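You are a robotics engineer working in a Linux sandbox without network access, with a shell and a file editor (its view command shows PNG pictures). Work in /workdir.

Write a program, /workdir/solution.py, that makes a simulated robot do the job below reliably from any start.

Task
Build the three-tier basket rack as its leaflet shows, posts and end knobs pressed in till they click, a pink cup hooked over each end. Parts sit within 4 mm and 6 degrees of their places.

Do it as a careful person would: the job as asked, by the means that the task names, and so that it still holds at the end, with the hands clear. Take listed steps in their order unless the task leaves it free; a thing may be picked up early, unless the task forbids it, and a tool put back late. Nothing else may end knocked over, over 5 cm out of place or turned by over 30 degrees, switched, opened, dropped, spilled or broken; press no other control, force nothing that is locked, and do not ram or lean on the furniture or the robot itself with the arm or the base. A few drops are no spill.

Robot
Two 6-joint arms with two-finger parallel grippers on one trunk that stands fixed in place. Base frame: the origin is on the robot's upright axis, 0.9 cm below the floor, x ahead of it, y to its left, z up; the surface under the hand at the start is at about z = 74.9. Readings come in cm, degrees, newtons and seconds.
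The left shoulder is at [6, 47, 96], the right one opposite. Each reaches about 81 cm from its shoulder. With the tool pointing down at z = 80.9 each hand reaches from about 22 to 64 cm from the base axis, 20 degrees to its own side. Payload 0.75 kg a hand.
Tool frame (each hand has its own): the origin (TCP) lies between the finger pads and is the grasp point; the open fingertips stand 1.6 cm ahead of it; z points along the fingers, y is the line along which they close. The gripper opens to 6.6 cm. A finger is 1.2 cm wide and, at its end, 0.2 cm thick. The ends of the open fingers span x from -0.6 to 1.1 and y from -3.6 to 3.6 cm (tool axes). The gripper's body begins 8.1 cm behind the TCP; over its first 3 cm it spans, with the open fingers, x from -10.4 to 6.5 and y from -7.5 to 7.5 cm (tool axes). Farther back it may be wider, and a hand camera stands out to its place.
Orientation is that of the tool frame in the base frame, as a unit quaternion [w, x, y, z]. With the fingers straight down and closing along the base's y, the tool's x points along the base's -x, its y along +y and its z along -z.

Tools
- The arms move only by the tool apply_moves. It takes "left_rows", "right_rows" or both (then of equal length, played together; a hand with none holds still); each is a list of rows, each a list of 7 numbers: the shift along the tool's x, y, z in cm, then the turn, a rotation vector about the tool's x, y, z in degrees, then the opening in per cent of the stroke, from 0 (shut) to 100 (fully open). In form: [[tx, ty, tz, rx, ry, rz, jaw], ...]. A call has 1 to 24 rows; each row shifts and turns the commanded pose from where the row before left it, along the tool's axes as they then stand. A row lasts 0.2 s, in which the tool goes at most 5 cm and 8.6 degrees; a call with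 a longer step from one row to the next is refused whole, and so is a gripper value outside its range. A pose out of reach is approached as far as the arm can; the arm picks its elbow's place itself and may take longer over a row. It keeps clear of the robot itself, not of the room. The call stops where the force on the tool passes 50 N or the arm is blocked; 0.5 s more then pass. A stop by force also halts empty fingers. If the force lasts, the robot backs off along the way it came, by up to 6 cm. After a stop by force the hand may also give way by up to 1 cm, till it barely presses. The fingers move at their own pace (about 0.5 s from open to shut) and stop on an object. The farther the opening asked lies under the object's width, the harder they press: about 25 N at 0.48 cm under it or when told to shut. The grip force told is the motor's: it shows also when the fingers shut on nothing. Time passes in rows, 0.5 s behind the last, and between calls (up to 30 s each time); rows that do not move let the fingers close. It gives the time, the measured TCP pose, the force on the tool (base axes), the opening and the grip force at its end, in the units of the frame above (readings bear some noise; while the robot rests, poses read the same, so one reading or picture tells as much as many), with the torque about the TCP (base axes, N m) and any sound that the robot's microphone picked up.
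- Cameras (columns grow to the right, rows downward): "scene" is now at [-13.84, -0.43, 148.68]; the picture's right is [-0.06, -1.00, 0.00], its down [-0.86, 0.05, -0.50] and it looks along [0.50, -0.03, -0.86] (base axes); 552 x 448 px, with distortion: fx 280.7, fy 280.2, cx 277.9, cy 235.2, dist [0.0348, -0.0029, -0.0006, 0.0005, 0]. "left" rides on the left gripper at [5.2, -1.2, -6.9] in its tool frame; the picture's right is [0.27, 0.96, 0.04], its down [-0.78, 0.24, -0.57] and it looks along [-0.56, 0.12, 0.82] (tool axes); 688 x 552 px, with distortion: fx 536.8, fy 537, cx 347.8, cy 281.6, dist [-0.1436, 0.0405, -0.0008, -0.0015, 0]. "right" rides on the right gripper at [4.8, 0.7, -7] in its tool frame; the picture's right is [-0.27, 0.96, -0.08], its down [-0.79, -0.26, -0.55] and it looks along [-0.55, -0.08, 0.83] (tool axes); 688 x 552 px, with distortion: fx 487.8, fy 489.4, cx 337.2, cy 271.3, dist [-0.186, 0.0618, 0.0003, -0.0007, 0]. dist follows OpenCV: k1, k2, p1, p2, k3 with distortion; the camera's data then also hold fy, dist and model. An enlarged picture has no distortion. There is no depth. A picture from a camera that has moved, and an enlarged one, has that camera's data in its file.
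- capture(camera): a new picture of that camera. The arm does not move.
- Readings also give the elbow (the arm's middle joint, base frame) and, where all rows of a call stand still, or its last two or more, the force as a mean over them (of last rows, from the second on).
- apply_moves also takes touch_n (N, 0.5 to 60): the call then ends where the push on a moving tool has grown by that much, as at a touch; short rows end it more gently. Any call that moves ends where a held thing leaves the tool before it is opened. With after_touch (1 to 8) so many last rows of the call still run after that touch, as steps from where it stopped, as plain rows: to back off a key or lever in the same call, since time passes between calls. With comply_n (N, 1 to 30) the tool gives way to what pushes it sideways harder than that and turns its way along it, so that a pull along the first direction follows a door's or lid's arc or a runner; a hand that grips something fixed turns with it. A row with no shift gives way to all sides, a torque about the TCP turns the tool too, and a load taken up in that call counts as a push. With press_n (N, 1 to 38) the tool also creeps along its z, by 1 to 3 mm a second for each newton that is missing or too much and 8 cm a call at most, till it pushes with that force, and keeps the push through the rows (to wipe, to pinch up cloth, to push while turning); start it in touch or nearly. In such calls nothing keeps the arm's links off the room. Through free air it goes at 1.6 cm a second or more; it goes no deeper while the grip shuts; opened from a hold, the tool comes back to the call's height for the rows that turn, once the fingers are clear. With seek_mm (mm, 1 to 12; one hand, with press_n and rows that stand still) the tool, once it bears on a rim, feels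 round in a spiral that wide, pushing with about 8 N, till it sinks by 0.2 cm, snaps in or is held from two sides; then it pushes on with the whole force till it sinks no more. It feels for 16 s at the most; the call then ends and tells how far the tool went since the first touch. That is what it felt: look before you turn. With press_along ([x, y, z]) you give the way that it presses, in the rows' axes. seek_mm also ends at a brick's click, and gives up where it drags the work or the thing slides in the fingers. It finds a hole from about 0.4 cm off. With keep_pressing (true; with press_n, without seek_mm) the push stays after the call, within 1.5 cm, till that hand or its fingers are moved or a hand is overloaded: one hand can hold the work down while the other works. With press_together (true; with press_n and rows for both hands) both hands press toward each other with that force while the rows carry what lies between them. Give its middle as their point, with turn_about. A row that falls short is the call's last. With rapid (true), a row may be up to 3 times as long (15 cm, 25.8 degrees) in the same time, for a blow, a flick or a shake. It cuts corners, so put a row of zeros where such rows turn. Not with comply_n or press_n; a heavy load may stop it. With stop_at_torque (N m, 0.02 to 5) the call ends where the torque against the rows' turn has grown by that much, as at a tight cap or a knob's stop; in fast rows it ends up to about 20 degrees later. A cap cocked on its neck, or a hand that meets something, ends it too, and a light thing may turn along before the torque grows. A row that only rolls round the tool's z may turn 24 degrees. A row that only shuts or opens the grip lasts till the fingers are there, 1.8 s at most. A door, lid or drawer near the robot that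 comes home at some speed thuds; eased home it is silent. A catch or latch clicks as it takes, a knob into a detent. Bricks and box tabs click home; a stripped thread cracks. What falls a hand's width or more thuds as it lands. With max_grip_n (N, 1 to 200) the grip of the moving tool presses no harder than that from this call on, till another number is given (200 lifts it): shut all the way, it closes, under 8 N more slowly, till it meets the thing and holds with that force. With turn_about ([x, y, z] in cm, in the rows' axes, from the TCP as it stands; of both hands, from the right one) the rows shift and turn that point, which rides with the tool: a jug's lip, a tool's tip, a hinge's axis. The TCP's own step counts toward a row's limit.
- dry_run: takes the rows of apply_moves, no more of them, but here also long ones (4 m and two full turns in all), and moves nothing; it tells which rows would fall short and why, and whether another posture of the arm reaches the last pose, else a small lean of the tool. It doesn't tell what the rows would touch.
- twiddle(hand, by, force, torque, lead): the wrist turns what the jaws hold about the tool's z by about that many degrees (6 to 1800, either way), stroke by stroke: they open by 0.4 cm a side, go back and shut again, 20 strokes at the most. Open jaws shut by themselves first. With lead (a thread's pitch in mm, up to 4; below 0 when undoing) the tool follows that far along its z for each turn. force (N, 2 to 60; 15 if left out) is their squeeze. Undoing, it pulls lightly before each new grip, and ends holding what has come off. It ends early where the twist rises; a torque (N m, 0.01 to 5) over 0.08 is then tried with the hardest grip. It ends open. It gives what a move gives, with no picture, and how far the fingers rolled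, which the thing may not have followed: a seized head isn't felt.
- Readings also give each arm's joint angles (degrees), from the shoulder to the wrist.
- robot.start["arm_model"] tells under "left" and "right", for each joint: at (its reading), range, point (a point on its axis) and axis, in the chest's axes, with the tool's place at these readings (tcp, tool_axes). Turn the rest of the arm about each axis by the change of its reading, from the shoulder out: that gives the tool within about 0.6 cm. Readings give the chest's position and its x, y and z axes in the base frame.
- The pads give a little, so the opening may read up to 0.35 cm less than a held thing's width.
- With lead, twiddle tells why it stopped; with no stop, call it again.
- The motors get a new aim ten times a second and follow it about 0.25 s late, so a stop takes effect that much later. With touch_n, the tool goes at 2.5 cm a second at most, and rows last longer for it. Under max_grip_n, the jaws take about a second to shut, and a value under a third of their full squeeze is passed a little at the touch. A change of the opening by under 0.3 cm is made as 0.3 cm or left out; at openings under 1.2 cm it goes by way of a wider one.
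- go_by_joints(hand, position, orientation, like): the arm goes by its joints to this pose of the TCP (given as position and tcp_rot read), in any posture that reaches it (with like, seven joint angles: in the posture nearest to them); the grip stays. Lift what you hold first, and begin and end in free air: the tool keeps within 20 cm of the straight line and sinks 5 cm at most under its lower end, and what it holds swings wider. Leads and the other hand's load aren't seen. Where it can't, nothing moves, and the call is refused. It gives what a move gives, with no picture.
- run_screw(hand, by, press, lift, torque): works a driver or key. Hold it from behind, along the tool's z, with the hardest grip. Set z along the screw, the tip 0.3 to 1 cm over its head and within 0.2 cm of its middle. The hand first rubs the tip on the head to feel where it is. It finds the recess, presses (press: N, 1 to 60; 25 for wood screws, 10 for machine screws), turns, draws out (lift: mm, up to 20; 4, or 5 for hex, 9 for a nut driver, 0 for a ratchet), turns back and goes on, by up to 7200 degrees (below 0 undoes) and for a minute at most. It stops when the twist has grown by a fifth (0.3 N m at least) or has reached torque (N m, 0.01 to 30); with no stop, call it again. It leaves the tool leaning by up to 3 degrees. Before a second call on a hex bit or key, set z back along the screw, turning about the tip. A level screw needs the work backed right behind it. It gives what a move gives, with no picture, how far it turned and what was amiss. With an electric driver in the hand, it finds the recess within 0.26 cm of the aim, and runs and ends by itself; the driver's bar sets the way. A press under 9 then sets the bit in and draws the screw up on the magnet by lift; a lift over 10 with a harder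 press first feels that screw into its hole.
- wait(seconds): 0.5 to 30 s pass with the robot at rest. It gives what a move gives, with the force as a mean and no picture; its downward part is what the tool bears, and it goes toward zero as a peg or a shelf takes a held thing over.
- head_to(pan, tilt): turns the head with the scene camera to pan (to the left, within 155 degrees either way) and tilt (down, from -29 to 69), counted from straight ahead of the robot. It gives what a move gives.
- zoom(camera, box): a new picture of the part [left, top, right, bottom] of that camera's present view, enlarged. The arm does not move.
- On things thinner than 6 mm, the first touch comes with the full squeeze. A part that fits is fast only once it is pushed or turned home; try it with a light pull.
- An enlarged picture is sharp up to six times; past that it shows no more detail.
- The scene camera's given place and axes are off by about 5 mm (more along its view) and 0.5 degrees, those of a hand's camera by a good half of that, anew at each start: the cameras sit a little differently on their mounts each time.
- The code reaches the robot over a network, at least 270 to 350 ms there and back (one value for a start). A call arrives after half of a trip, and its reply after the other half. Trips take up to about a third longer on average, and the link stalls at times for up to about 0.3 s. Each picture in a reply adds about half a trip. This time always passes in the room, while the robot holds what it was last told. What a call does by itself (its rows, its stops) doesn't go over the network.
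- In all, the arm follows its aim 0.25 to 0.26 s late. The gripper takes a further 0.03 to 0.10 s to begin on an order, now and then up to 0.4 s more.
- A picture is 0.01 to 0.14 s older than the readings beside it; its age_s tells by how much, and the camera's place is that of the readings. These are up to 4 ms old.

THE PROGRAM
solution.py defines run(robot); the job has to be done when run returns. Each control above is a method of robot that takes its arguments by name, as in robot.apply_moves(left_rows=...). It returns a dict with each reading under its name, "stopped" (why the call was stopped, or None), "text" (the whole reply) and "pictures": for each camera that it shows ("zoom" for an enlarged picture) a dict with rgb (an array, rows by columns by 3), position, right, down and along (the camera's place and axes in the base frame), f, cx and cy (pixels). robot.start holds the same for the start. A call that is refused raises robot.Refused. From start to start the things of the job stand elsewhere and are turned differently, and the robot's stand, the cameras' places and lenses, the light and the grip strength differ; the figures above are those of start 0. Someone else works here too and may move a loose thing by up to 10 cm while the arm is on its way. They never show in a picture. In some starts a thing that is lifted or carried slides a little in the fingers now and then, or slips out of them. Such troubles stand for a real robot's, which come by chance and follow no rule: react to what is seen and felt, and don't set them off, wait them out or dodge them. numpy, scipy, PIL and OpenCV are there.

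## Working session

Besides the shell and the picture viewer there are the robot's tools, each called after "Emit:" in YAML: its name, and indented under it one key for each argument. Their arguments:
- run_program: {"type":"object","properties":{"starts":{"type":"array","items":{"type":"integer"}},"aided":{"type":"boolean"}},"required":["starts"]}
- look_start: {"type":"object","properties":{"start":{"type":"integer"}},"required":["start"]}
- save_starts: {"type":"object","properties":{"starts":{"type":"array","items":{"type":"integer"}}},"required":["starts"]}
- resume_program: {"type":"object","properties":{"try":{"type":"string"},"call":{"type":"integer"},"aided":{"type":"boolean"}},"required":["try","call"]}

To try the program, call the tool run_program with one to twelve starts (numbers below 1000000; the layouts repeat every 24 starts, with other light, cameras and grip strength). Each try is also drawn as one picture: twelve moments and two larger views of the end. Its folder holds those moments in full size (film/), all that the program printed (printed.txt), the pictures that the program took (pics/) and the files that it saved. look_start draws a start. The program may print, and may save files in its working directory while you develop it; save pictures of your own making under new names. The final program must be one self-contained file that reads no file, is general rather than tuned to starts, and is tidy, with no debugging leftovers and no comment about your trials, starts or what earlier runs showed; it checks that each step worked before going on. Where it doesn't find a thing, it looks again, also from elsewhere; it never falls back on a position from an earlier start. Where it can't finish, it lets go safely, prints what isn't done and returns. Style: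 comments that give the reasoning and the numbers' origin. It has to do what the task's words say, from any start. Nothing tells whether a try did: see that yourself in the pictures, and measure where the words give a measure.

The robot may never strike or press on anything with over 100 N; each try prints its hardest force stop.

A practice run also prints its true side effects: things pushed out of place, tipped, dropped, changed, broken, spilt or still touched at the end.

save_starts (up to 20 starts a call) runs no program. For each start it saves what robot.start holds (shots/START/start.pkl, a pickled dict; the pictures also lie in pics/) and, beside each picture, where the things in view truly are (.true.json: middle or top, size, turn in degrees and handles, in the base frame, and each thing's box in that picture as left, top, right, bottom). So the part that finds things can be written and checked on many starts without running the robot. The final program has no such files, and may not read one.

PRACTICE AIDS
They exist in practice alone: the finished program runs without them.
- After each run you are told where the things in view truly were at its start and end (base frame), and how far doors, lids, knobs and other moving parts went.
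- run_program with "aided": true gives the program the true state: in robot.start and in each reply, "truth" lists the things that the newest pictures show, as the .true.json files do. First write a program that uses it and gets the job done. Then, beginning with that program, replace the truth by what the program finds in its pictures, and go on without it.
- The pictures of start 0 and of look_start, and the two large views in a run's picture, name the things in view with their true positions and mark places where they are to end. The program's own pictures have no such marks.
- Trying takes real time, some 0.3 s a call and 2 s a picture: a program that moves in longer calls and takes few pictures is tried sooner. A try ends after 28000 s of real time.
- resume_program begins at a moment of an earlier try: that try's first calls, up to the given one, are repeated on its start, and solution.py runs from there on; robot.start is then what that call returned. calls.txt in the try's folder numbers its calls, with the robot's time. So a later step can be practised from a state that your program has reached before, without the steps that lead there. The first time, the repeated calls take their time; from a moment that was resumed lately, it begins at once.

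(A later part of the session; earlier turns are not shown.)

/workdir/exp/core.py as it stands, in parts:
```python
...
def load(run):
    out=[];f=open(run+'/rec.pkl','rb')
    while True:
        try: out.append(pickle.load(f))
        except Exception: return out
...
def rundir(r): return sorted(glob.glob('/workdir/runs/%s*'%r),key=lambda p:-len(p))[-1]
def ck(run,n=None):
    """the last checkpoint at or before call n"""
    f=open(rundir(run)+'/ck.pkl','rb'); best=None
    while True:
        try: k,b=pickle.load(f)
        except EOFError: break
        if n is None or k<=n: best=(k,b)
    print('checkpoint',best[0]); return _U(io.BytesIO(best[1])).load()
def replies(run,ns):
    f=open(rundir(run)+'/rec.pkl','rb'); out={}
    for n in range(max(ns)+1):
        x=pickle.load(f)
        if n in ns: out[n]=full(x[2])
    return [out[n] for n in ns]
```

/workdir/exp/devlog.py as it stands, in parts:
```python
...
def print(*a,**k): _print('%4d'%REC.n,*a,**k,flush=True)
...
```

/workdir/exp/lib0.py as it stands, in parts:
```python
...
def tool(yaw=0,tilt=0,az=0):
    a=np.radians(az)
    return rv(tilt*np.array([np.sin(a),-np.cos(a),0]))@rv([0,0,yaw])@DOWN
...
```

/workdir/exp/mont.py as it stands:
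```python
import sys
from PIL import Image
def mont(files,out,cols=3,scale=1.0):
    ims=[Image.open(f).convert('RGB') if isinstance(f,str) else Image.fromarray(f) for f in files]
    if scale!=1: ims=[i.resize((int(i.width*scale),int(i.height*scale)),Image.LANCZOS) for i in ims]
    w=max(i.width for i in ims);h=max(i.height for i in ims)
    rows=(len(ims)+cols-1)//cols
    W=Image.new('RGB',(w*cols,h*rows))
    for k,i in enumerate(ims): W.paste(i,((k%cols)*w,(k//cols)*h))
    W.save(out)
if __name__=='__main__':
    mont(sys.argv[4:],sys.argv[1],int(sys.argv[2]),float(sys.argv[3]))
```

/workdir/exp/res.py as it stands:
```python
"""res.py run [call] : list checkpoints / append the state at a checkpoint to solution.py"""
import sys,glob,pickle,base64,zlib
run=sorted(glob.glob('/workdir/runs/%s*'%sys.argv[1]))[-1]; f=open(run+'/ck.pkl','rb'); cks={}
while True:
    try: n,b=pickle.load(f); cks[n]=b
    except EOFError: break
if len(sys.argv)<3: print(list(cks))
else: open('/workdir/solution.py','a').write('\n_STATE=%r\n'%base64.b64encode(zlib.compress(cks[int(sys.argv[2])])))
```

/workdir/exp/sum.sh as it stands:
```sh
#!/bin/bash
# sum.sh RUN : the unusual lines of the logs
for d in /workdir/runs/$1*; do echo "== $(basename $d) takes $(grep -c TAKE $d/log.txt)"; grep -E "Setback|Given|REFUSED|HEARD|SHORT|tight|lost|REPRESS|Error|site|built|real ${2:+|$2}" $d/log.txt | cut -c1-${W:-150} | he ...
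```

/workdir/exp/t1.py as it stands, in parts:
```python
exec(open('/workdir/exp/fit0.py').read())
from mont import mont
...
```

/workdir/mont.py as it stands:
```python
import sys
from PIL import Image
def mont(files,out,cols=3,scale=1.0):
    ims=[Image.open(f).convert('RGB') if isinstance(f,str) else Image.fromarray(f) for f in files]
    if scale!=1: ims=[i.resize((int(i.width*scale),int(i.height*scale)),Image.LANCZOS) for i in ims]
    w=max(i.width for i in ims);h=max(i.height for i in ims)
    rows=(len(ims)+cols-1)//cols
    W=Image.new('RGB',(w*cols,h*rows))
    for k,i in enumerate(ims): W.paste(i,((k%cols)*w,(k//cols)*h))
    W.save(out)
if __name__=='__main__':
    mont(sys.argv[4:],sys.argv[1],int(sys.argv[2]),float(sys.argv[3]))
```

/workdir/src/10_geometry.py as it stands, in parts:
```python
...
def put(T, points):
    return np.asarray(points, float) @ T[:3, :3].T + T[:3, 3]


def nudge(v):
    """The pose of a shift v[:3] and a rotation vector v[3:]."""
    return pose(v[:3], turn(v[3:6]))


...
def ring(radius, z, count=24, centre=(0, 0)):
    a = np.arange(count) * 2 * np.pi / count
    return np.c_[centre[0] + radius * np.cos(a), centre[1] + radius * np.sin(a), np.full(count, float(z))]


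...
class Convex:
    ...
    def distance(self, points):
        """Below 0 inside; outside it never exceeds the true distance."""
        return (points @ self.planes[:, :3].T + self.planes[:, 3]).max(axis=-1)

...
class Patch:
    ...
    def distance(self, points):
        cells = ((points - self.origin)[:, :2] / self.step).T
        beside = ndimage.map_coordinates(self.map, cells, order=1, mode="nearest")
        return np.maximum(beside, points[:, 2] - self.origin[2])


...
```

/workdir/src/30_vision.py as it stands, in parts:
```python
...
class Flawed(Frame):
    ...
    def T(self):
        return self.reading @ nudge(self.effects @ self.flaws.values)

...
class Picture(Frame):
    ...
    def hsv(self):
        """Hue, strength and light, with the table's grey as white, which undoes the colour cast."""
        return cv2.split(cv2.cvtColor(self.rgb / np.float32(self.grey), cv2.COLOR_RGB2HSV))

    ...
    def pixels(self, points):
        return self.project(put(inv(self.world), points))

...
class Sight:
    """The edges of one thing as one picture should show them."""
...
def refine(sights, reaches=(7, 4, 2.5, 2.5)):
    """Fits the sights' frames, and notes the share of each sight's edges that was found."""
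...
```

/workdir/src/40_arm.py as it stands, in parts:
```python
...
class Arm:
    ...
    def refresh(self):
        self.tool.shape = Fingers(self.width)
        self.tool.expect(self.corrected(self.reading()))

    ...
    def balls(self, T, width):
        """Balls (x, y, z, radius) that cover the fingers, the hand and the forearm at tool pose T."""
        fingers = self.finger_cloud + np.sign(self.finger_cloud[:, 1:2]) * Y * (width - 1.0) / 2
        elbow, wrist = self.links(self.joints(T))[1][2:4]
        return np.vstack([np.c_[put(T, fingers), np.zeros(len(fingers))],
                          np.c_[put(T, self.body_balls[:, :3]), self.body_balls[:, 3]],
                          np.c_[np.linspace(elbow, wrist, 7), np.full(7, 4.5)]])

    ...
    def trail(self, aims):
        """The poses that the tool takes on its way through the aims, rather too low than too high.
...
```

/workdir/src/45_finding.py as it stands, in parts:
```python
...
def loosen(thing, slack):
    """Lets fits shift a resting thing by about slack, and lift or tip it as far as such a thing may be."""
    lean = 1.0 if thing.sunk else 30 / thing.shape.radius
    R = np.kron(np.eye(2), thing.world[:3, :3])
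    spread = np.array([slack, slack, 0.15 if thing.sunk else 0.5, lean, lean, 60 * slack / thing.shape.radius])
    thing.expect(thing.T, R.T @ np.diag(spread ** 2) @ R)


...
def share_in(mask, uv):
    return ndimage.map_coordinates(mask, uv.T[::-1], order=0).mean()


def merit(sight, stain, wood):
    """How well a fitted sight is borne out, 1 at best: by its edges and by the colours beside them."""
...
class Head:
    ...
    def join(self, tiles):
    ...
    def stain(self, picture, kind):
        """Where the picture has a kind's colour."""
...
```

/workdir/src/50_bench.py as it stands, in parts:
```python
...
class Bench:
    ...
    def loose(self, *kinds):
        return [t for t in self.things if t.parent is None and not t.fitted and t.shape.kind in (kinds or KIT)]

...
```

```bash
cd /workdir; cp -r src bak/src_015; N=22 exp/sum.sh 015
```

```text
== 015_start11 takes 8
 105    lost long post [43.38 20.31 80.52]
 105    lost long post [42.43 15.46 80.55]
 105    lost long post [44.34 25.16 80.52]
 118 site [27.62  2.   79.16] strip 19.2 spare 3.5
 402 Setback: no grip brings the long post to its place
 411    lost short post [48.45  9.98 79.38]
 411 Setback: no grip brings the long post to its place
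 417 Setback: no grip brings the long post to its place
 423 Setback: no grip brings the long post to its place
 429 Setback: no grip brings the long post to its place
 435 Setback: no grip brings the long post to its place
 435 Given up, since no grip brings the long post to its place. Not done: [('long post', 'purple'), ('green', 'purple'), ('divider', 'green'), ('short
 436 real 807 cpu 197
== 015_start18 takes 27
  87 site [27.84  1.98 78.8 ] strip 21.0 spare 4.4
 736    tight route -0.01 [3.65, 4]
 747    tight route -0.34 [4, 4]
 977 The rack is built.
 978 real 1720 cpu 297
== 015_start2 takes 27
  83 site [29.74  2.   78.26] strip 25.8 spare 8.3
 329    tight route -0.02 [3.29, 3.09]
 476    tight route -0.03 [2.34, 4.0]
 697    lost knob [28.76 26.93 75.07]
 697 Setback: the knob is not where it was
 730    tight route -0.44 [4, 4]
 809 Setback: the fingers missed the knob
 818    lost knob [24.98 18.88 74.71]
 827 Setback: the left arm was stopped: stopped in row 11 (left hand): the force on the tool passed its limit at 62 N (the readings are from after the
 837    lost knob [24.94 18.86 74.79]
 894    tight route -0.29 [4, 3.3]
 946 Setback: the left arm was stopped: stopped in row 4 (left hand): the force on the tool passed its limit at 76 N (the readings are from after the 
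 956    lost knob [24.86 18.82 74.95]
 957    HEARD thud, thud, thud
 965 Setback: the left arm was stopped: stopped in row 6 (left hand): the force on the tool passed its limit at 50 N (the readings are from after the 
 975    lost knob [24.98 18.87 74.72]
 986 Setback: there is no room to take the knob as it lies
 988    tight route -0.23 [0.33, 4]
 995    lost knob [24.93 18.86 74.81]
1012 Setback: the fingers missed the knob
1021    lost knob [24.92 18.98 74.64]
1063 Setback: no knob is to be seen
== 015_start20 takes 0
  74 Given up, since the table's front edge is not to be seen. Not done: [('purple', None), ('divider', 'purple'), ('long post', 'purple'), ('green', 
  75 real 94 cpu 10
== 015_start4 takes 0
  75 Given up, since the table's front edge is not to be seen. Not done: [('purple', None), ('divider', 'purple'), ('long post', 'purple'), ('green', 
  76 real 103 cpu 13
== 015_start6 takes 29
  79 site [27.71  1.98 78.81] strip 20.6 spare 4.6
 263 Setback: the divider does not sit in its place
 561 Setback: the fingers missed the divider
 769    tight route -0.55 [0.51, 4]
 970 Setback: the cup is not seen in the fingers
1075 The rack is built.
1076 real 1853 cpu 362
== 015_start7 takes 0
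  76 Given up, since the table's front edge is not to be seen. Not done: [('purple', None), ('divider', 'purple'), ('long post', 'purple'), ('green', 
  77 real 104 cpu 12
== 015_start9 takes 0
  76 Given up, since the table's front edge is not to be seen. Not done: [('purple', None), ('divider', 'purple'), ('long post', 'purple'), ('green', 
  77 real 108 cpu 12
```

View /workdir/runs/015_start18/film.png

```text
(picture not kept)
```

```bash
cd /workdir && grep -h verge runs/015*/log.txt; cat exp/core.py; cat exp/pics.py; python3 exp/pics.py 015_start4 list 68 76
```

```text
  69 verge [37.3  -0.05 74.59] 1.555645902386173 [(1.0, 150)]
  71 verge [18.05  0.   74.59] 179.80400285293283 [(0.99, 108)]
  66 verge [38.62 -0.04 73.97] 6.106080068926835 [(1.0, 150)]
  68 verge [17.48  0.01 73.97] 179.49240414093669 [(0.56, 58)]
  71 verge [44.72 -0.22 73.17] -2.189258742992365 [(1.0, 150)]
  73 verge [18.92  0.   73.17] 178.10727150005894 [(0.99, 132)]
  66 verge [37.82 -0.03 74.19] 1.2348787274930402 [(1.0, 150)]
  68 verge [18.96 -0.   74.19] -179.99716184293115 [(0.26, 120)]
  71 verge [19.   -0.   74.19] -179.31785388243264 [(0.29, 126)]
  67 verge [43.1  -0.16 73.82] -2.174575293209962 [(0.99, 150)]
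  69 verge [18.96 -0.   73.82] -179.51498830760735 [(0.14, 123)]
  72 verge [19.06  0.   73.82] -178.92210504750673 [(0.1, 120)]
  67 verge [38.25 -0.08 74.17] 5.752511010593395 [(1.0, 150)]
  69 verge [17.58 -0.   74.17] -179.82899005878812 [(0.93, 126)]
  68 verge [36.74 -0.17 74.24] 4.338160849671008 [(1.0, 150)]
  70 verge [18.91 -0.   74.24] -179.9626074755373 [(0.46, 117)]
  73 verge [18.84 -0.   74.24] -179.74304638436678 [(0.4, 135)]
  68 verge [37.41  0.03 73.34] -0.9190129762992167 [(1.0, 150)]
  70 verge [19.08 -0.   73.34] 179.5031784840919 [(0.17, 117)]
  73 verge [18.86  0.   73.34] 179.6193855667344 [(0.21, 106)]
import glob,pickle,json,sys,time
exec(compile(''.join(open(f).read() for f in sorted(glob.glob('/workdir/src/*.py'))),'SRC','exec'))
from mont import mont
np.set_printoptions(precision=2,suppress=True,linewidth=170,legacy="1.25")
def R_of(q): return Rotation.from_quat([q[1],q[2],q[3],q[0]]).as_matrix()
def overlay(sights,crop=False,k=1):
    pic=sights[0].picture; im=np.clip(pic.rgb*1.3,0,255).astype(np.uint8); o=np.zeros(2)
    if crop:
        uv=np.vstack([s.uv for s in sights]); c=(uv.min(0)+uv.max(0))/2; w=np.ptp(uv,axis=0).max()/2+15; k=crop/(2*w); o=c-w
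        im=cv2.warpAffine(im,np.c_[k*np.eye(2),-k*o],(crop,crop),flags=cv2.INTER_CUBIC)
    for s in sights:
        if not len(s.points): continue
        m=s.misses()[0]; uv=pic.pixels(put(s.thing.world,s.points))
        for p,r,w in zip((uv-o)*k,m,s.weight): cv2.circle(im,tuple(np.round(p*16).astype(int)),16,(0,255,0) if abs(r)<1.3 and w>0 else (255,0,0),-1,cv2.LINE_AA,4)
    return im
def fit_params(make,g,sights,reaches,sig=.3,fixed=()):
    """joint fit of shape params and frames. make(g,sight)->shape"""
    keys=[k for k in g if k not in fixed]; g0=dict(g); g=dict(g)
    for reach in reaches:
        frames=[]
        for s in sights:
            s.thing.shape=make(g,s); s.snap(reach)
            frames+=[f for f in dict.fromkeys(s.thing.chain()+s.picture.chain()) if f.info is not None and f not in frames]
        n=len(keys); slots={f:slice(n+6*i,n+6*i+6) for i,f in enumerate(frames)}
        A=np.zeros((n+6*len(frames),)*2);b=np.zeros(len(A)); A[:n,:n]=np.eye(n)/sig**2; b[:n]=[(g0[k]-g[k])/sig**2 for k in keys]
        for f,sl in slots.items(): A[sl,sl]=f.info; b[sl]=f.info@gap(f.T,f.prior)
        data=[]
        for s in sights:
            if not len(s.points): continue
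            miss,world,slope=s.misses(); J=np.zeros((len(miss),len(b))); W=s.thing.world; eye=put(inv(W),s.picture.world[:3,3])
            P0,T0,N0=s.thing.shape.edges(eye); i0=norm(s.points[:,None]-P0,axis=2).argmin(1)
            for i,k in enumerate(keys):
                P,T,N=make({**g,k:g[k]+.02},s).edges(eye); j=(norm(s.points[:,None]-P,axis=2)+norm(N0[i0][:,None]-N,axis=2)).argmin(1)
                d=P[j]-s.points; d-=T[j]*(d*T[j]).sum(1)[:,None]
                J[:,i]=np.clip(((d@W[:3,:3].T)*slope).sum(1)/.02,-1.5*norm(slope,axis=1),1.5*norm(slope,axis=1))
            for sign,chain in((1,s.thing.chain()),(-1,s.picture.chain())):
                for f in chain:
                    if f in slots:
                        W=f.world; J[:,slots[f]]+=sign*np.c_[slope@W[:3,:3],np.radians(np.cross(world-W[:3,3],slope))@W[:3,:3]]
            data.append((J,miss,s.weight))
        J,miss,w0=[np.concatenate(x) for x in zip(*data)]; st=np.zeros(len(b))
        for _ in range(3):
            w=w0/(1+((miss+J@st)/(.6*reach))**2)**2; st=np.linalg.solve(A+J.T@(J*w[:,None]),b-J.T@(miss*w))
        for i,k in enumerate(keys): g[k]+=st[i]
        for f,sl in slots.items(): f.T=f.T@nudge(st[sl])
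    for s in sights: s.thing.shape=make(g,s)
    print({k:round(float(v),3) for k,v in g.items()},'med',np.median(abs(miss+J@st)).round(2))
    return g
def load(run):
    out=[];f=open(run+'/rec.pkl','rb')
    while True:
        try: out.append(pickle.load(f))
        except Exception: return out
def data(r):
    p=dict(list(r['pictures'].values())[0] if 'pictures' in r else r); p['rgb']=cv2.imdecode(p['rgb'],1); return p
def full(r):
    r=dict(r)
    if r.get('pictures'): r['pictures']={k:data(p) for k,p in r['pictures'].items()}
    return r
def last(k=1): return sorted(glob.glob('/workdir/runs/*'))[-k]
import io
class _U(pickle.Unpickler):
    def persistent_load(s,p): return globals().get(p[1]) if p[0]=='g' else None
def rundir(r): return sorted(glob.glob('/workdir/runs/%s*'%r),key=lambda p:-len(p))[-1]
def ck(run,n=None):
    """the last checkpoint at or before call n"""
    f=open(rundir(run)+'/ck.pkl','rb'); best=None
    while True:
        try: k,b=pickle.load(f)
        except EOFError: break
        if n is None or k<=n: best=(k,b)
    print('checkpoint',best[0]); return _U(io.BytesIO(best[1])).load()
def replies(run,ns):
    f=open(rundir(run)+'/rec.pkl','rb'); out={}
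    for n in range(max(ns)+1):
        x=pickle.load(f)
        if n in ns: out[n]=full(x[2])
    return [out[n] for n in ns]
"""pics.py run 'n1,n2,...' [cols scale] -> /tmp/m.png ; pics.py run list a b"""
import sys,pickle,glob,cv2,numpy as np
from mont import mont
run=sorted(glob.glob('/workdir/runs/%s*'%sys.argv[1]))[-1]
def it():
    f=open(run+'/rec.pkl','rb');n=0
    while True:
        try: x=pickle.load(f)
        except Exception: return
        yield n,x; n+=1
if sys.argv[2]=='list':
    a,b=int(sys.argv[3]),int(sys.argv[4])
    print(' '.join('%d:%s'%(n,(kw.get('camera','s')[0].upper() if name!='zoom' else 'z%d'%(kw['box'][2]-kw['box'][0]))) for n,(name,kw,r) in it() if a<=n<=b and r.get('pictures')))
else:
    want=[int(v) for v in sys.argv[2].split(',')]; ims={}
    for n,(name,kw,r) in it():
        if n in want and r.get('pictures'):
            im=cv2.imdecode(list(r['pictures'].values())[0]['rgb'],1); im=np.clip(im*(150/np.percentile(im,90)),0,255).astype(np.uint8)
            cv2.putText(im,str(n),(5,30),0,1,(255,255,0),2); ims[n]=im
        if n>max(want): break
    mont([ims[n] for n in want if n in ims],'/tmp/m.png',int(sys.argv[3]) if len(sys.argv)>3 else 3,float(sys.argv[4]) if len(sys.argv)>4 else .6)
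69:L 72:R 76:z160
```

```bash
cd /workdir && python3 exp/pics.py 015_start4 69,72 2 0.8
```

```text
(no output)
```

View /tmp/m.png

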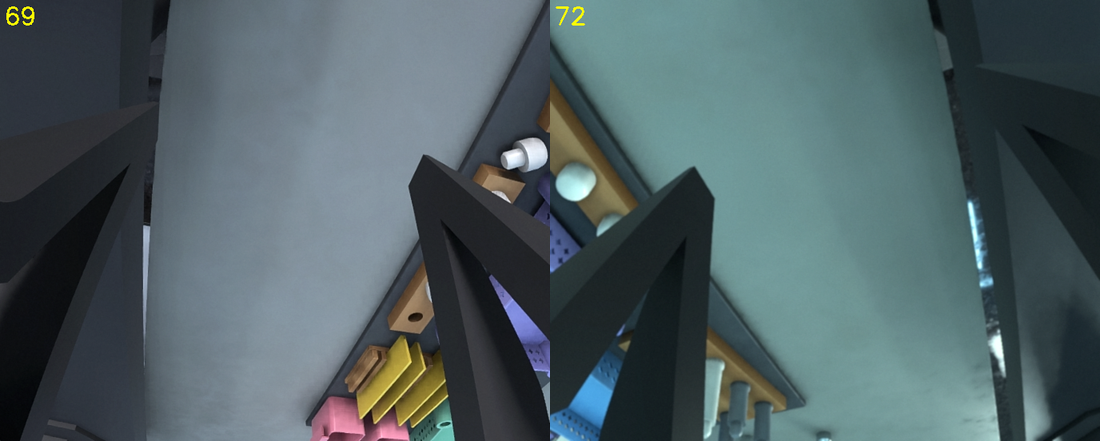

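```bash
cd /workdir && sed -n '/mat ends/,/TAKE/p' runs/015_start11/log.txt | cut -c1-140; python3 exp/pics.py 015_start11 list 60 120; grep -E "TAKE|seen" runs/015_start11/log.txt | cut -c1-170 | tail -8
```

```text
  69 mat ends -47.0 31.25
  71 verge [18.05  0.   74.59] 179.80400285293283 [(0.99, 108)]
  74    ? cup 0.84 [ 41.73 -39.19  78.07] 0
  74    ? cup 0.81 [ 50.07 -41.76  78.26] 0
  74    ? divider 0.99 [ 40.16 -27.27  77.93] 1
  74    ? divider 0.96 [ 44.93 -25.63  77.94] 1
  74    ? divider 1.0 [ 47.02 -27.08  77.95] 0
  74    ? divider 0.98 [ 50.48 -27.01  77.93] 0
  74    ? long post 1.0 [43.38 20.35 80.47] 0
  74    ? long post 1.0 [42.42 15.5  80.47] 0
  74    ? long post 1.0 [44.31 25.2  80.47] 0
  74    ? long post 0.89 [39.73 -6.45 79.92] 32
  74    ? short post 1.0 [41.47 10.64 79.41] 0
  74    ? short post 1.0 [49.2  24.26 79.41] 0
  74    ? short post 0.92 [48.21 19.36 79.42] 0
  74    ? short post 0.73 [48.78 10.08 79.41] 0
  74    ? knob 1.0 [41.29 -6.67 77.41] 0
  74    ? knob 1.0 [ 40.64 -11.39  77.41] 0
  74    ? knob 1.0 [41.93 -1.95 77.41] 0
  74    ? knob 1.0 [33.15 -0.61 75.95] 94
  79 studied [38.62 -6.33 81.41] 33 173 0.32 3.6 3
  79    ? long post 0.87 [31.02 -0.15 78.86] 30
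  83 studied [32.24 -0.17 77.12] 146 1 0.33 3.6 3
  88 studied [33.21 -0.63 75.9 ] 96 128 0.95 0 3
  91    ? long post 0.83 [70.99 35.17 75.79] 90
  91 studied [70.01 35.01 77.35] 90 91 0.8 1.8 1
  91    ? long post 0.84 [70.35 34.71 76.82] 71
  95 studied [70.87 35.25 75.85] 110 -74 0.52 3.6 3
  95    ? long post 0.75 [69.1  34.85 78.75] 37
 100 studied [69.86 35.01 77.57] 36 148 0.43 3.6 3
 105    lost long post [43.38 20.31 80.52]
 105    lost long post [42.43 15.46 80.55]
 105    lost long post [44.34 25.16 80.52]
 105    ? long post 1.0 [46.3   9.65 80.45] 0
 107    ? long post 0.84 [43.3  20.36 80.5 ] 0
 107    ? long post 0.77 [44.25 25.2  80.5 ] 0
 107    ? long post 0.71 [68.64  4.21 77.96] 106
 113 studied [71.81  4.58 75.22] 81 97 0.66 3.6 3
 113    ? long post 0.66 [70.83  4.42 76.12] 97
 118 studied [72.01  4.88 74.92] 96 -85 0.75 3.6 3
 118 site [27.62  2.   79.16] strip 19.2 spare 3.5
 118 TAKE knob t=314.5 left cost 2.08 open 3.7 tilt 41 [33.21 -0.63 75.9 ] -> [30.94 27.1  75.92] [-67.  39. 105.  94.  18.  80.]
60:R 62:R 64:z138 65:z138 66:z138 67:z138 68:z138 69:z138 71:L 74:R 77:R 79:R 81:R 83:R 86:L 88:L 91:L 93:L 95:L 98:L 100:L 102:L 105:L 107:L 110:L 113:L 116:L 118:L
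 247 TAKE divider t=639.0 right cost 0.25 open 2.3 tilt 8 [ 47.05 -27.12  77.88] -> [27.37  5.28 77.51] [ 29.  36.  90.  -8.  58. -58.]
 251    seen [-0.08 -0.01  0.03] [ 0.02 -0.01 -0.36] [(0.93, 95), (0.87, 131)]
 287 TAKE long post t=695.1 left cost 0.02 open 3.9 tilt 8 [46.24  9.66 80.52] -> [33.84 11.84 79.16] [-44.  43.  69.   4.  61. -30.]
 293    seen [ 0.05 -0.05  0.07] [ 0.11  0.02 -1.84] [(1.0, 69), (0.99, 103)]
 323 TAKE long post t=753.8 left cost 0.05 open 3.9 tilt 0 [43.37 20.28 80.52] -> [20.51 11.41 79.18] [-36.  31.  90.   0.  58.  22.]
 327    seen [ 0.02  0.05 -0.05] [-0.17 -0.24 -0.81] [(1.0, 69), (1.0, 97)]
 365 TAKE long post t=814.5 left cost 0.06 open 3.9 tilt 16 [44.29 25.15 80.54] -> [21.25 -7.77 79.17] [-29.  21. 111.  -3.  33.   9.]
 369    seen [ 0.06  0.1  -0.14] [-0.08 -0.12 -0.41] [(1.0, 21), (1.0, 108)]
```

```bash
cd /workdir && python3 exp/pics.py 015_start11 64,105,107,118 2 0.75
```

```text
(no output)
```

View /tmp/m.png

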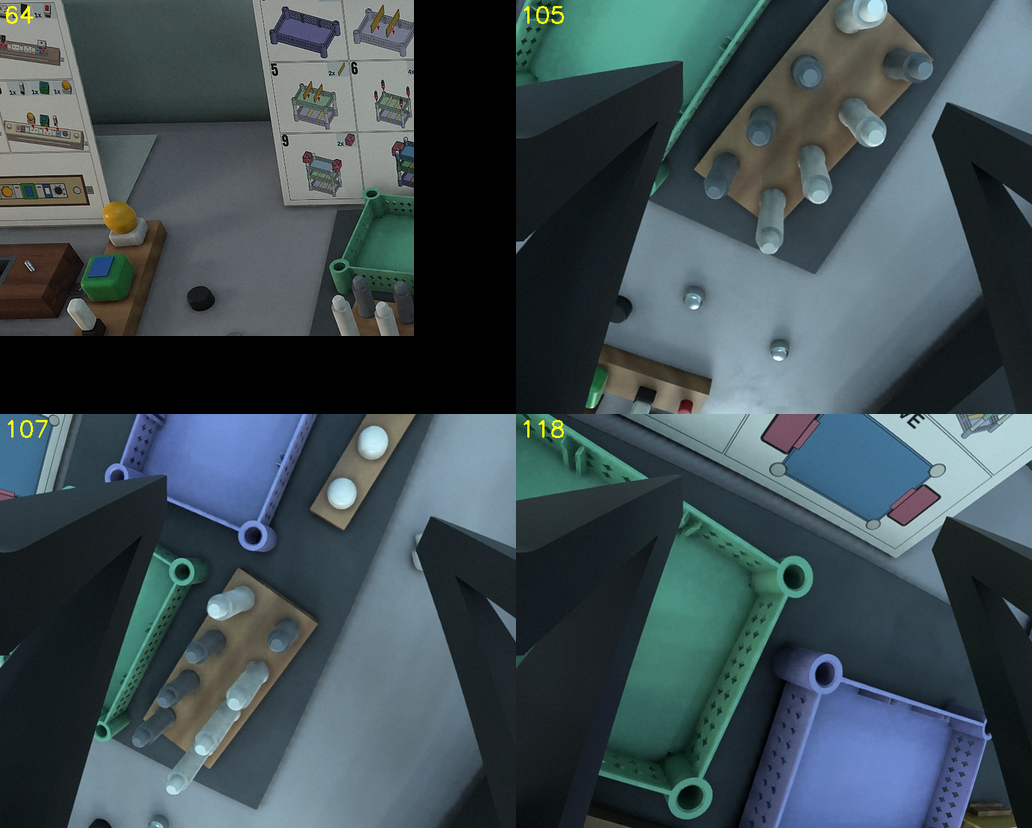

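```bash
cd /workdir && cat > /tmp/t.py <<'E'
import sys; sys.path[:0]=['/workdir','/workdir/exp']
from core import *
b=ck('015_start11',118); B=b.bench
rs=replies('015_start11',list(range(64,70))+[105,107,118])
pic=B.head.join([r['pictures']['zoom'] for r in rs[:6]])
ims=[]
posts=B.loose('long post','short post')
uv=pic.pixels(np.array([t.middle for t in posts if t.sunk])); c=uv.mean(0).astype(int)
def crop(a): return cv2.resize(a[c[1]-110:c[1]+110,c[0]-150:c[0]+150],None,fx=1.4,fy=1.4)
rgb=np.clip(pic.rgb*1.8,0,255).astype(np.uint8)
m=np.dstack([B.head.stain(pic,k) for k in('wood','long post','short post')]).astype(np.uint8)*255
print(B.head.hues,B.head.grey,B.arms[0].grey)
mont([crop(rgb),crop(m)],'/tmp/m.png',2,1)
for t in posts:
    s=Sight(pic,t,B.things); loosen(t,.5); refine([s]); u=(s.uv-2.5*s.normal).T[::-1]
    print(t.shape.kind,t.middle,round(s.support,2),round(merit(s,B.head.stain(pic,t.shape.kind),B.head.stain(pic,'wood')),2),np.percentile(ndimage.map_coordinates(pic.hsv[2],u,order=0),[10,50,90]),np.percentile(ndimage.map_coordinates(pic.hsv[1],u,order=0),[50,90]),share_in(B.head.stain(pic,'wood'), pic.pixels(put(t.world, ring(1.7, 0)))))
E
python3 /tmp/t.py
```

```text
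checkpoint 118
{'wood': (17.560404777526855, 34.560404777526855), 'green': (120, 186), 'blue': (188, 227), 'purple': (228, 280), 'cup': (320, 368), 'divider': (34.560404777526855, 70)} [102.47 109.05 116.73] [ 92.7  111.14 121.78]
short post [41.47 10.64 79.41] 1.0 1.0 [0.56 0.69 0.89] [0.11 0.13] 0.7916666666666666
short post [49.19 24.26 79.42] 0.97 0.97 [0.48 0.72 0.85] [0.1  0.14] 0.5
short post [48.2  19.36 79.42] 0.92 0.92 [0.45 0.53 0.85] [0.09 0.17] 0.4583333333333333
short post [48.7  10.01 79.4 ] 0.46 0.0 [0.89 0.94 0.99] [0.06 0.23] 0.20833333333333334
long post [46.36  9.69 80.46] 0.98 0.67 [0.86 1.05 1.53] [0.07 0.19] 0.5833333333333334
long post [43.33 20.34 80.51] 1.0 1.0 [1.01 1.3  1.58] [0.09 0.18] 0.7916666666666666
long post [44.27 25.18 80.51] 1.0 1.0 [0.97 1.33 1.62] [0.09 0.19] 0.8333333333333334
long post [72.1   4.93 75.09] 0.78 0.78 [0.5  1.16 1.3 ] [0.09 0.12] 0.0
```

View /tmp/m.png

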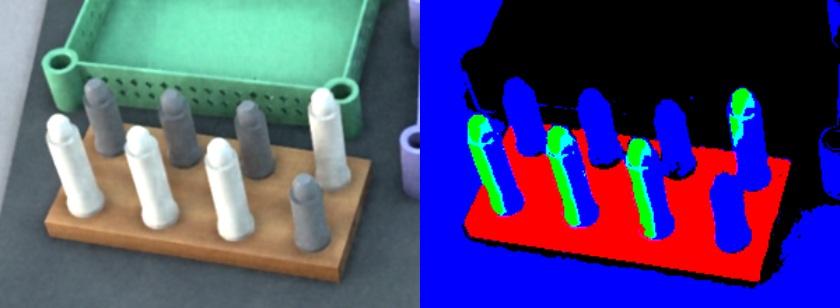

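```bash
cd /workdir && awk '$1>=688 && $1<=850' runs/015_start2/log.txt | grep -vE "  down|  press" | cut -c1-150 | sed -n '1,200p' | grep -vE "held|rack \[|aligned" | head -60; python3 exp/pics.py 015_start2 list 795 830
```

```text
 692    seated [-0.    0.   -0.02  0.09 -0.03 -0.02] [(0.93, 141), (0.95, 337)]
 692 TAKE knob t=1307.1 left cost 0.14 open 4.6 tilt 3 [28.76 26.93 75.07] -> [37.   11.99 99.28] [-40.  20. 129.  -3.  33.   7.]
 697    seen [-0.13  0.72  1.25] [16.74 19.02 -1.33] [(0.18, 93), (0.19, 52)]
 697    lost knob [28.76 26.93 75.07]
 697 Setback: the knob is not where it was
 713    ? knob 0.73 [25.01 18.94 74.8 ] 99
 718 studied [25.06 18.93 74.5 ] 96 -114 0.9 0 3
 718 TAKE knob t=1380.4 right cost 0.11 open 4.6 tilt 1 [ 26.64 -23.04  75.05] -> [21.1  -8.37 99.28] [ 49.  20. 128.   1.  32.   8.]
 723    seen [-0.03  0.04  0.14] [ 0.04  0.07 -0.57] [(1.0, 93), (0.98, 46)]
 727    at pick [ 0.08 -0.08 -0.05] [ 0.21 -0.16  0.3 ] [0.5 0.3 5.2]
 728    shut 2.48 2.65
 729    lifted [-0.23 -0.25  1.69] [0.09 0.82 0.03] [ 2.1  2.  -9.6]
 730    tight route -0.44 [4, 4]
 747    seated [-0.01 -0.02  0.24 -0.73  0.46  0.  ] [(0.99, 94), (0.99, 73)]
 750    PRESS right [69. 12. 80.  0. 88. -6.] [-0.01  0.04  0.52]
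 760 TAKE knob t=1458.6 right cost 0.15 open 4.6 tilt 8 [ 47.24 -12.52  76.21] -> [35.9  -9.14 99.31] [ 38.  46.  74.   6.  54. -42.]
 764    seen [-0.09 -0.03  0.12] [-0.01  0.02  0.3 ] [(1.0, 93), (1.0, 20)]
 768    at pick [-0.05 -0.03 -0.06] [-0.22  0.19  0.06] [-14.6 -11.3   4.5]
 769    shut 2.48 2.65
 770    lifted [-0.17 -0.11  1.75] [-0.32  0.33  0.19] [-2.1 -1.2 -7.9]
 789    seated [-0.   -0.01  0.24  0.4  -0.05 -0.  ] [(0.99, 93), (1.0, 80)]
 792    PRESS right [52. 18. 71. -1. 80.  7.] [-0.04  0.01  0.5 ]
 800 TAKE knob t=1525.8 right cost 0.69 open 4.6 tilt 40 [47.33 -7.5  76.37] -> [22.16 12.74 99.26] [  32.   48.   79.   53.   47. -100.]
 804    seen [0.08 0.03 0.01] [ 0.04 -0.18 -4.18] [(0.97, 80)]
 808    at pick [-0.05 -0.07 -0.14] [-0.17 -0.17 -0.15] [-15.7  -9.3   5.2]
 809    shut 3.72 2.65
 809 Setback: the fingers missed the knob
 818    lost knob [24.98 18.88 74.71]
 821    ? knob 0.98 [25.04 18.94 74.73] 97
 825 studied [25.12 18.94 74.65] 94 -114 0.92 0 3
 825 TAKE knob t=1578.1 left cost 2.46 open 3.9 tilt 13 [25.12 18.94 74.65] -> [36.96 12.04 99.28] [ -52.   29.  114.  -10.   47. -112.]
 827 Setback: the left arm was stopped: stopped in row 11 (left hand): the force on the tool passed its limit at 62 N (the readings are from after the
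 837    lost knob [24.94 18.86 74.79]
 839    ? knob 0.88 [25.03 19.01 74.85] 99
 844 studied [25.09 19.01 74.9 ] 97 -113 0.8 0 3
 844 TAKE knob t=1628.8 right cost 0.84 open 4.6 tilt 40 [47.41 -7.47 76.38] -> [22.16 12.74 99.26] [30. 53. 71. 49. 57. 75.]
 849    seen [ 0.06  0.35 -0.  ] [ 0.01  0.16 -0.24] [(1.0, 94)]
```

```bash
cd /workdir && cat exp/calls.py | head -20; python3 exp/calls.py 015_start2 822 832; python3 exp/calls.py 015_start2 943 947;  python3 exp/calls.py 015_start2 956 958; awk '$1>=935 && $1<=966' runs/015_start2/log.txt | cut -c1-330; python3 exp/pics.py 015_start2 list 800 840
```

```text
import sys,pickle,glob,numpy as np
np.set_printoptions(precision=2,suppress=True,linewidth=170)
run=sorted(glob.glob('/workdir/runs/%s*'%sys.argv[1]))[-1]; f=open(run+'/rec.pkl','rb'); a,b=int(sys.argv[2]),int(sys.argv[3])
for n in range(b+1):
    name,kw,r=pickle.load(f)
    if n>=a and name=='apply_moves':
        s='left' if 'left_rows' in kw else 'right'; R=np.array(kw[s+'_rows'])
        print(n,s[0],len(R),R[:,:6].sum(0),r[s+'_position'],r[s+'_wrist_force'],r[s+'_width'],r[s+'_grip_force'],r.get('heard') or '',r['stopped'] or '')
        if len(sys.argv)>4 and n==int(sys.argv[4]): print(r['text'][-300:])
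 937    PRESS left [-63.   3.  91.   0.  85.  -3.] [ 0.02 -0.05  0.59]
 939      press [-0.09  0.08  0.52] -0.97 [-3.3  8.2 12. ] 10
 940      press [-0.13  0.1   0.51] -1.45 [-4.   7.7 14.4] 10
 941      press [-0.14  0.09  0.49] -1.92 [-1.9  2.2 24.3] 10
 942      press [-0.1   0.07  0.44] -2.34 [-1.1  4.6 25.8] 11
 944 TAKE knob t=1849.2 left cost 4.39 open 3.4 tilt 22 [25.09 19.01 74.9 ] -> [34.91 26.6  74.68] [ -47.   32.  111.  -19.   55. -104.]
 946 Setback: the left arm was stopped: stopped in row 4 (left hand): the force on the tool passed its limit at 76 N (the readings are from after the stop); the commanded pose is now the measured one
 956    lost knob [24.86 18.82 74.95]
 957    HEARD thud, thud, thud
 958    ? knob 0.99 [25.23 19.   74.69] 95
 962 studied [25.1  18.95 74.54] 92 -114 0.78 0 3
 962 TAKE knob t=1892.8 left cost 3.37 open 3.9 tilt 14 [25.1  18.95 74.54] -> [37.29 10.1  99.27] [ -50.   29.  114.  -13.   47. -107.]
 965 Setback: the left arm was stopped: stopped in row 6 (left hand): the force on the tool passed its limit at 50 N (the readings are from after the stop); the commanded pose is now the measured one
Traceback (most recent call last):
  File "/workdir/exp/calls.py", line 5, in <module>
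    name,kw,r=pickle.load(f)
              ~~~~~~~~~~~^^^
EOFError: Ran out of input
Traceback (most recent call last):
  File "/workdir/exp/calls.py", line 5, in <module>
    name,kw,r=pickle.load(f)
              ~~~~~~~~~~~^^^
EOFError: Ran out of input
Traceback (most recent call last):
  File "/workdir/exp/calls.py", line 5, in <module>
    name,kw,r=pickle.load(f)
              ~~~~~~~~~~~^^^
EOFError: Ran out of input
```

```bash
cd /workdir && sed -i "s|sorted(glob.glob('/workdir/runs/%s\*'%sys.argv\[1\]))\[-1\]|min(glob.glob('/workdir/runs/%s*'%sys.argv[1]),key=len)|" exp/calls.py exp/pics.py exp/res.py; python3 exp/calls.py 015_start2 824 828 | cut -c1-150; python3 exp/calls.py 015_start2 945 946| cut -c1-150;  python3 exp/calls.py 015_start2 957 957| cut -c1-150; python3 exp/pics.py 015_start2 list 800 840;  python3 exp/pics.py 015_start2 list 944 962
```

```text
824 l 15 [ 1.82 11.66  1.02 16.13 -1.36 40.69] [33.06, 25.05, 89.19] [0.8, -0.5, 5.6] 6.6 0.2  
826 l 24 [  -2.42   -5.87   -6.72   -0.82    2.21 -165.91] [27.03, 19.13, 96.25] [-3.8, 5.3, -1.6] 4.0 0.0  
827 l 11 [  2.01  -2.13  13.91  -0.88  -0.45 -38.38] [26.35, 15.56, 90.66] [-0.9, 1.0, 0.1] 4.0 0.1  stopped in row 11 (left hand): the force on the t
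945 l 24 [  -1.68   -1.55   13.37   -3.89   21.13 -129.43] [26.7, 16.42, 92.94] [2.8, -2.8, 8.8] 3.4 0.1  
946 l 4 [-2.2  -1.58  9.66  0.22 -0.93  0.7 ] [26.79, 15.15, 91.33] [-7.6, 8.4, -2.4] 3.4 0.0  stopped in row 4 (left hand): the force on the tool pas
957 l 13 [ 15.54 -15.17   7.42  17.41  13.22 -79.79] [24.5, 16.91, 109.41] [-0.9, 2.6, 1.9] 6.56 0.1 thud, thud, thud 
803:R 804:z92 813:z138 814:z138 815:z138 816:z138 817:z138 818:z138 821:L 823:L 825:L 832:z138 833:z138 834:z138 835:z138 836:z138 837:z138 839:L
951:z138 952:z138 953:z138 954:z138 955:z138 956:z138 958:L 960:L 962:L
```

```bash
cd /workdir && cat > /tmp/t.py <<'E'
import sys; sys.path[:0]=['/workdir','/workdir/exp']
from core import *
b=ck('015_start2',825); B=b.bench; arm=B.arms[0]
def who(balls):
    out=[]
    for t in B.things:
        d=np.min([p.distance(balls[:,:3])-balls[:,3] for p in t.pieces],0); out.append((round(d.min(),2),t.shape.kind,int(d.argmin())-len(arm.finger_cloud)))
    return sorted(out)[:2]
f=open(rundir('015_start2')+'/rec.pkl','rb'); rec={}
for n in range(828):
    x=pickle.load(f)
    if n>=824: rec[n]=x
aim=arm.aim; aims=[]
for n in (826,827):
    for row in rec[n][1]['left_rows']: aim=aim@nudge(np.array(row[:6])); aims.append(aim)
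for k,(a,T) in enumerate(zip(aims,arm.trail(aims))):
    if k>20: print(k,a[:3,3],T[:3,3],who(arm.balls(T,4)))
b.link.state=rec[827][2]; arm.refresh(); print(arm.tool.T, who(arm.balls(arm.tool.T,4))); print(rec[827][2]['text'][:300]); print(b.baskets['blue'].world)
E
python3 /tmp/t.py; python3 exp/pics.py 015_start2 821,823,825,839 2 .7
```

```text
checkpoint 825
21 [27.78 19.54 96.63] [27.   20.67 96.12] [(2.12, 'blue', -363), (4.47, 'short post', -411)]
22 [27.46 19.29 96.63] [26.69 20.43 96.17] [(1.68, 'blue', -362), (4.43, 'short post', -414)]
23 [27.15 19.03 96.63] [26.39 20.2  96.22] [(1.42, 'blue', -362), (4.62, 'short post', -414)]
24 [26.83 18.78 96.63] [26.08 19.96 96.27] [(1.27, 'blue', -362), (4.59, 'short post', -408)]
25 [26.51 18.53 96.63] [25.76 19.73 96.32] [(1.13, 'blue', -362), (4.64, 'short post', -405)]
26 [26.18 18.29 96.63] [25.44 19.5  96.37] [(1.03, 'blue', -362), (4.71, 'short post', -405)]
27 [25.86 18.05 96.62] [25.12 19.28 96.42] [(1.13, 'blue', -363), (4.71, 'green', -952)]
28 [25.53 17.81 96.62] [24.8  19.06 96.46] [(1.34, 'blue', -363), (4.5, 'short post', -718)]
29 [25.53 17.81 96.62] [24.8  19.06 96.46] [(1.34, 'blue', -363), (4.5, 'short post', -718)]
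30 [25.78 17.37 93.04] [25.26 18.36 93.55] [(0.2, 'blue', 14), (3.22, 'short post', -76)]
31 [25.85 17.21 89.51] [25.34 18.21 90.03] [(-1.28, 'blue', 14), (0.99, 'short post', 14)]
32 [25.74 17.35 86.05] [25.25 18.36 86.58] [(-0.86, 'blue', 14), (0.7, 'green', -363)]
33 [25.46 17.77 82.7 ] [24.98 18.79 83.24] [(-0.81, 'green', 14), (0.28, 'blue', 21)]
34 [25.46 17.77 82.7 ] [24.98 18.79 83.24] [(-0.81, 'green', 14), (0.28, 'blue', 21)]
[[-0.38 -0.91 -0.16 26.06]
 [-0.92  0.39 -0.04 16.4 ]
 [ 0.1   0.14 -0.99 91.07]
 [ 0.    0.    0.    1.  ]] [(-1.18, 'blue', 5), (1.38, 'green', -937)]
time: 1594.3
left_position: [26.35, 15.56, 90.66]
left_tcp_rot: [-0.057, -0.542, 0.838, 0.016]
left_wrist_force: [-0.9, 1.0, 0.1]
left_torque: [-0.24, -0.05, 0.13]
left_width: 4.0
left_grip_force: 0.1
left_joint angles: [53.6, 10.9, 0.0, 106.5, 7.2, 64.9, 116.2]
left_elbow: [12.8, 37.71, 124.3]
righ
[[ 0.05 -1.   -0.   29.06]
 [ 1.    0.05  0.    1.82]
 [-0.   -0.    1.   99.27]
 [ 0.    0.    0.    1.  ]]
```

View /tmp/m.png

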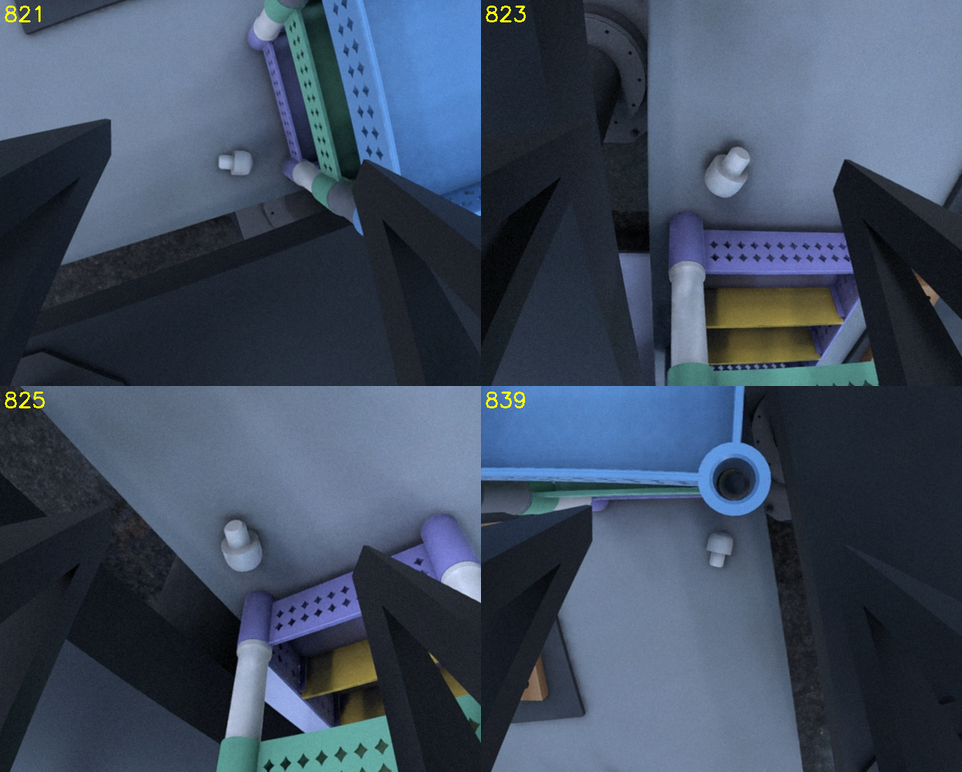

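```bash
cd /workdir && L=runs/015_start6/log.txt; awk '($1>=232 && $1<=290)' $L | cut -c1-150 | head -42; awk '($1>=550 && $1<=572)|| ($1>=955 && $1<=1000)' $L | grep -v " down" | cut -c1-160; python3 exp/pics.py 015_start6 list 240 265;  python3 exp/pics.py 015_start6 list 550 563; python3 exp/pics.py 015_start6 list 960 975
```

```text
 236    at pick [-0.01  0.07  0.03] [ 0.1  -0.14 -0.24] [1.4 1.2 4.8]
 237    shut 0.18 0.29
 238    lifted [-0.18 -0.03  1.68] [-0.54  0.21 -0.34] [ 1.1  1.4 -8.5]
 242    held [ 0.12 -0.01 -0.05 -0.14 -0.34  0.28] [(1.0, 40), (1.0, 78)]
 242    rack [-0.   -0.01 -0.02] [(0.83, 70), (0.91, 372)]
 245    held [ 0.1  -0.   -0.02  0.07 -0.54  0.12] [(1.0, 40), (0.97, 76)]
 245    rack [0.01 0.   0.03] [(0.83, 42), (0.88, 303)]
 248    aligned 3 [0.19 3.59] 0.67 [ -7.  -16.1   2.2]
 249      down [0.09 3.21] -0.07 0.0 0
 250      down [0.31 3.04] -0.46 2.6 0
 251      down [0.26 1.81] -0.37 2.9 0
 252      down [0.16 0.83] -0.13 1.4 0
 253      down [0.05 0.1 ] -0.1 1.9 0
 258    rack [-0.09  0.17 -0.14] [(0.2, 56), (0.86, 311)]
 258    seated [ 0.45  0.09 -0.76  0.08 -3.76  0.83] [(0.92, 62), (0.58, 59)]
 263 studied [28.39 -1.17 77.14] 1 147 0.76 0 3
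 263 Setback: the divider does not sit in its place
 272 TAKE divider t=625.9 right cost 0.04 open 2.3 tilt 1 [28.39 -1.17 77.14] -> [27.83 -1.37 77.  ] [64. 44. 76. -2. 61. 59.]
 276    seen [-0.13 -0.1  -0.2 ] [ 0.87  0.61 -0.89] [(0.97, 104), (0.88, 88)]
 281    at pick [ 0.06 -0.04 -0.24] [-0.   -0.01  0.  ] [-2.3 -5.1  2.5]
 282    shut 0.18 0.29
 283    lifted [-0.09 -0.14  1.95] [ 0.18  0.09 -0.17] [-0.4 -0.1 -8.6]
 287    held [-0.19 -0.03  0.01 -0.02  0.18  0.13] [(1.0, 40), (0.82, 22)]
 287    rack [-0.15 -0.01  0.28] [(0.82, 113), (0.86, 304)]
 290    held [-0.28  0.    0.02 -0.02 -0.43  0.11] [(0.98, 40), (1.0, 12)]
 290    rack [-0.   -0.    0.01] [(0.81, 74), (0.86, 299)]
 551    rack [-0.02  0.19 -0.43] [(0.68, 60), (0.94, 316)]
 551    seated [ 0.13  0.02 -0.23 -0.16 -0.64 -0.04] [(0.96, 112), (0.8, 87)]
 551 TAKE divider t=1072.5 right cost 0.33 open 2.3 tilt 24 [ 45.58 -18.53  77.46] -> [27.07  4.79 87.64] [ 44.  49.  68. -19.  78. -46.]
 555    seen [-0.09 -0.03 -0.08] [ 0.22  0.27 -0.27] [(0.99, 101), (0.87, 129)]
 560    at pick [-0.09  0.1  -0.37] [ 0.16 -0.02 -0.32] [ 8.6  8.7 -0.4]
 561    shut 1.56 0.29
 561 Setback: the fingers missed the divider
 570 TAKE divider t=1097.5 right cost 0.40 open 2.3 tilt 24 [ 45.49 -18.56  77.39] -> [27.07  4.79 87.64] [26. 36. 96. 33. 45. 87.]
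 957    seen [ 0.02  0.07 -0.17] [-0.02 -0.13  0.28] [(0.67, 149), (0.82, 283)]
 961    at pick [ 0.04  0.09 -0.02] [-0.25  0.1   0.  ] [-17.4  -5.1   3.8]
 962    shut 0.18 0.18
 963    lifted [-0.25 -0.05  1.85] [-0.73  0.2  -0.37] [-0.4  0.4 -8. ]
 967    held [-0.25  0.03  0.03 -0.    0.8  -0.15] [(0.6, 79), (0.71, 239)]
 967    held [-0.25  0.02  0.02  0.04  0.8  -0.25] [(0.6, 79), (0.71, 239)]
 967    rack [0.03 0.   0.12] [(0.76, 286)]
 970    held [ 0.01  0.    0.04 -1.53  1.29  0.09] [(0.67, 78), (0.53, 198)]
 970    held [ 0.02  0.    0.05 -1.59  1.49  0.07] [(0.67, 78), (0.53, 199)]
 970 Setback: the cup is not seen in the fingers
 974    held [-0.04 -0.01 -0.12 -0.28 -0.41 -0.03] [(0.62, 80), (0.83, 268)]
 977    aligned 2 [0.04 0.47] 0.32 [4.8 0.6 5.6]
 989 TAKE cup t=1794.8 right cost 0.17 open 2.2 tilt 0 [ 45.6  -31.6   77.93] -> [ 28.54 -10.96  97.81] [ 20.  32.  95.  -0.  52. 105.]
 993    seen [ 0.14  0.01 -0.24] [-0.27  0.05  0.39] [(0.73, 209), (0.88, 300)]
 998    at pick [ 0.09 -0.01 -0.17] [-0.17  0.23  0.46] [-10.3  -3.9   3.3]
 999    shut 0.18 0.18
1000    lifted [-0.   -0.02  1.75] [ 0.21 -0.19 -0.18] [-2.1 -1.3 -9. ]
241:R 242:z98 244:R 245:z92 257:R 258:z92 261:L 263:L
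550:R 551:z94 554:R 555:z92
966:R 967:z132 969:R 970:z123 973:R 974:z92
```

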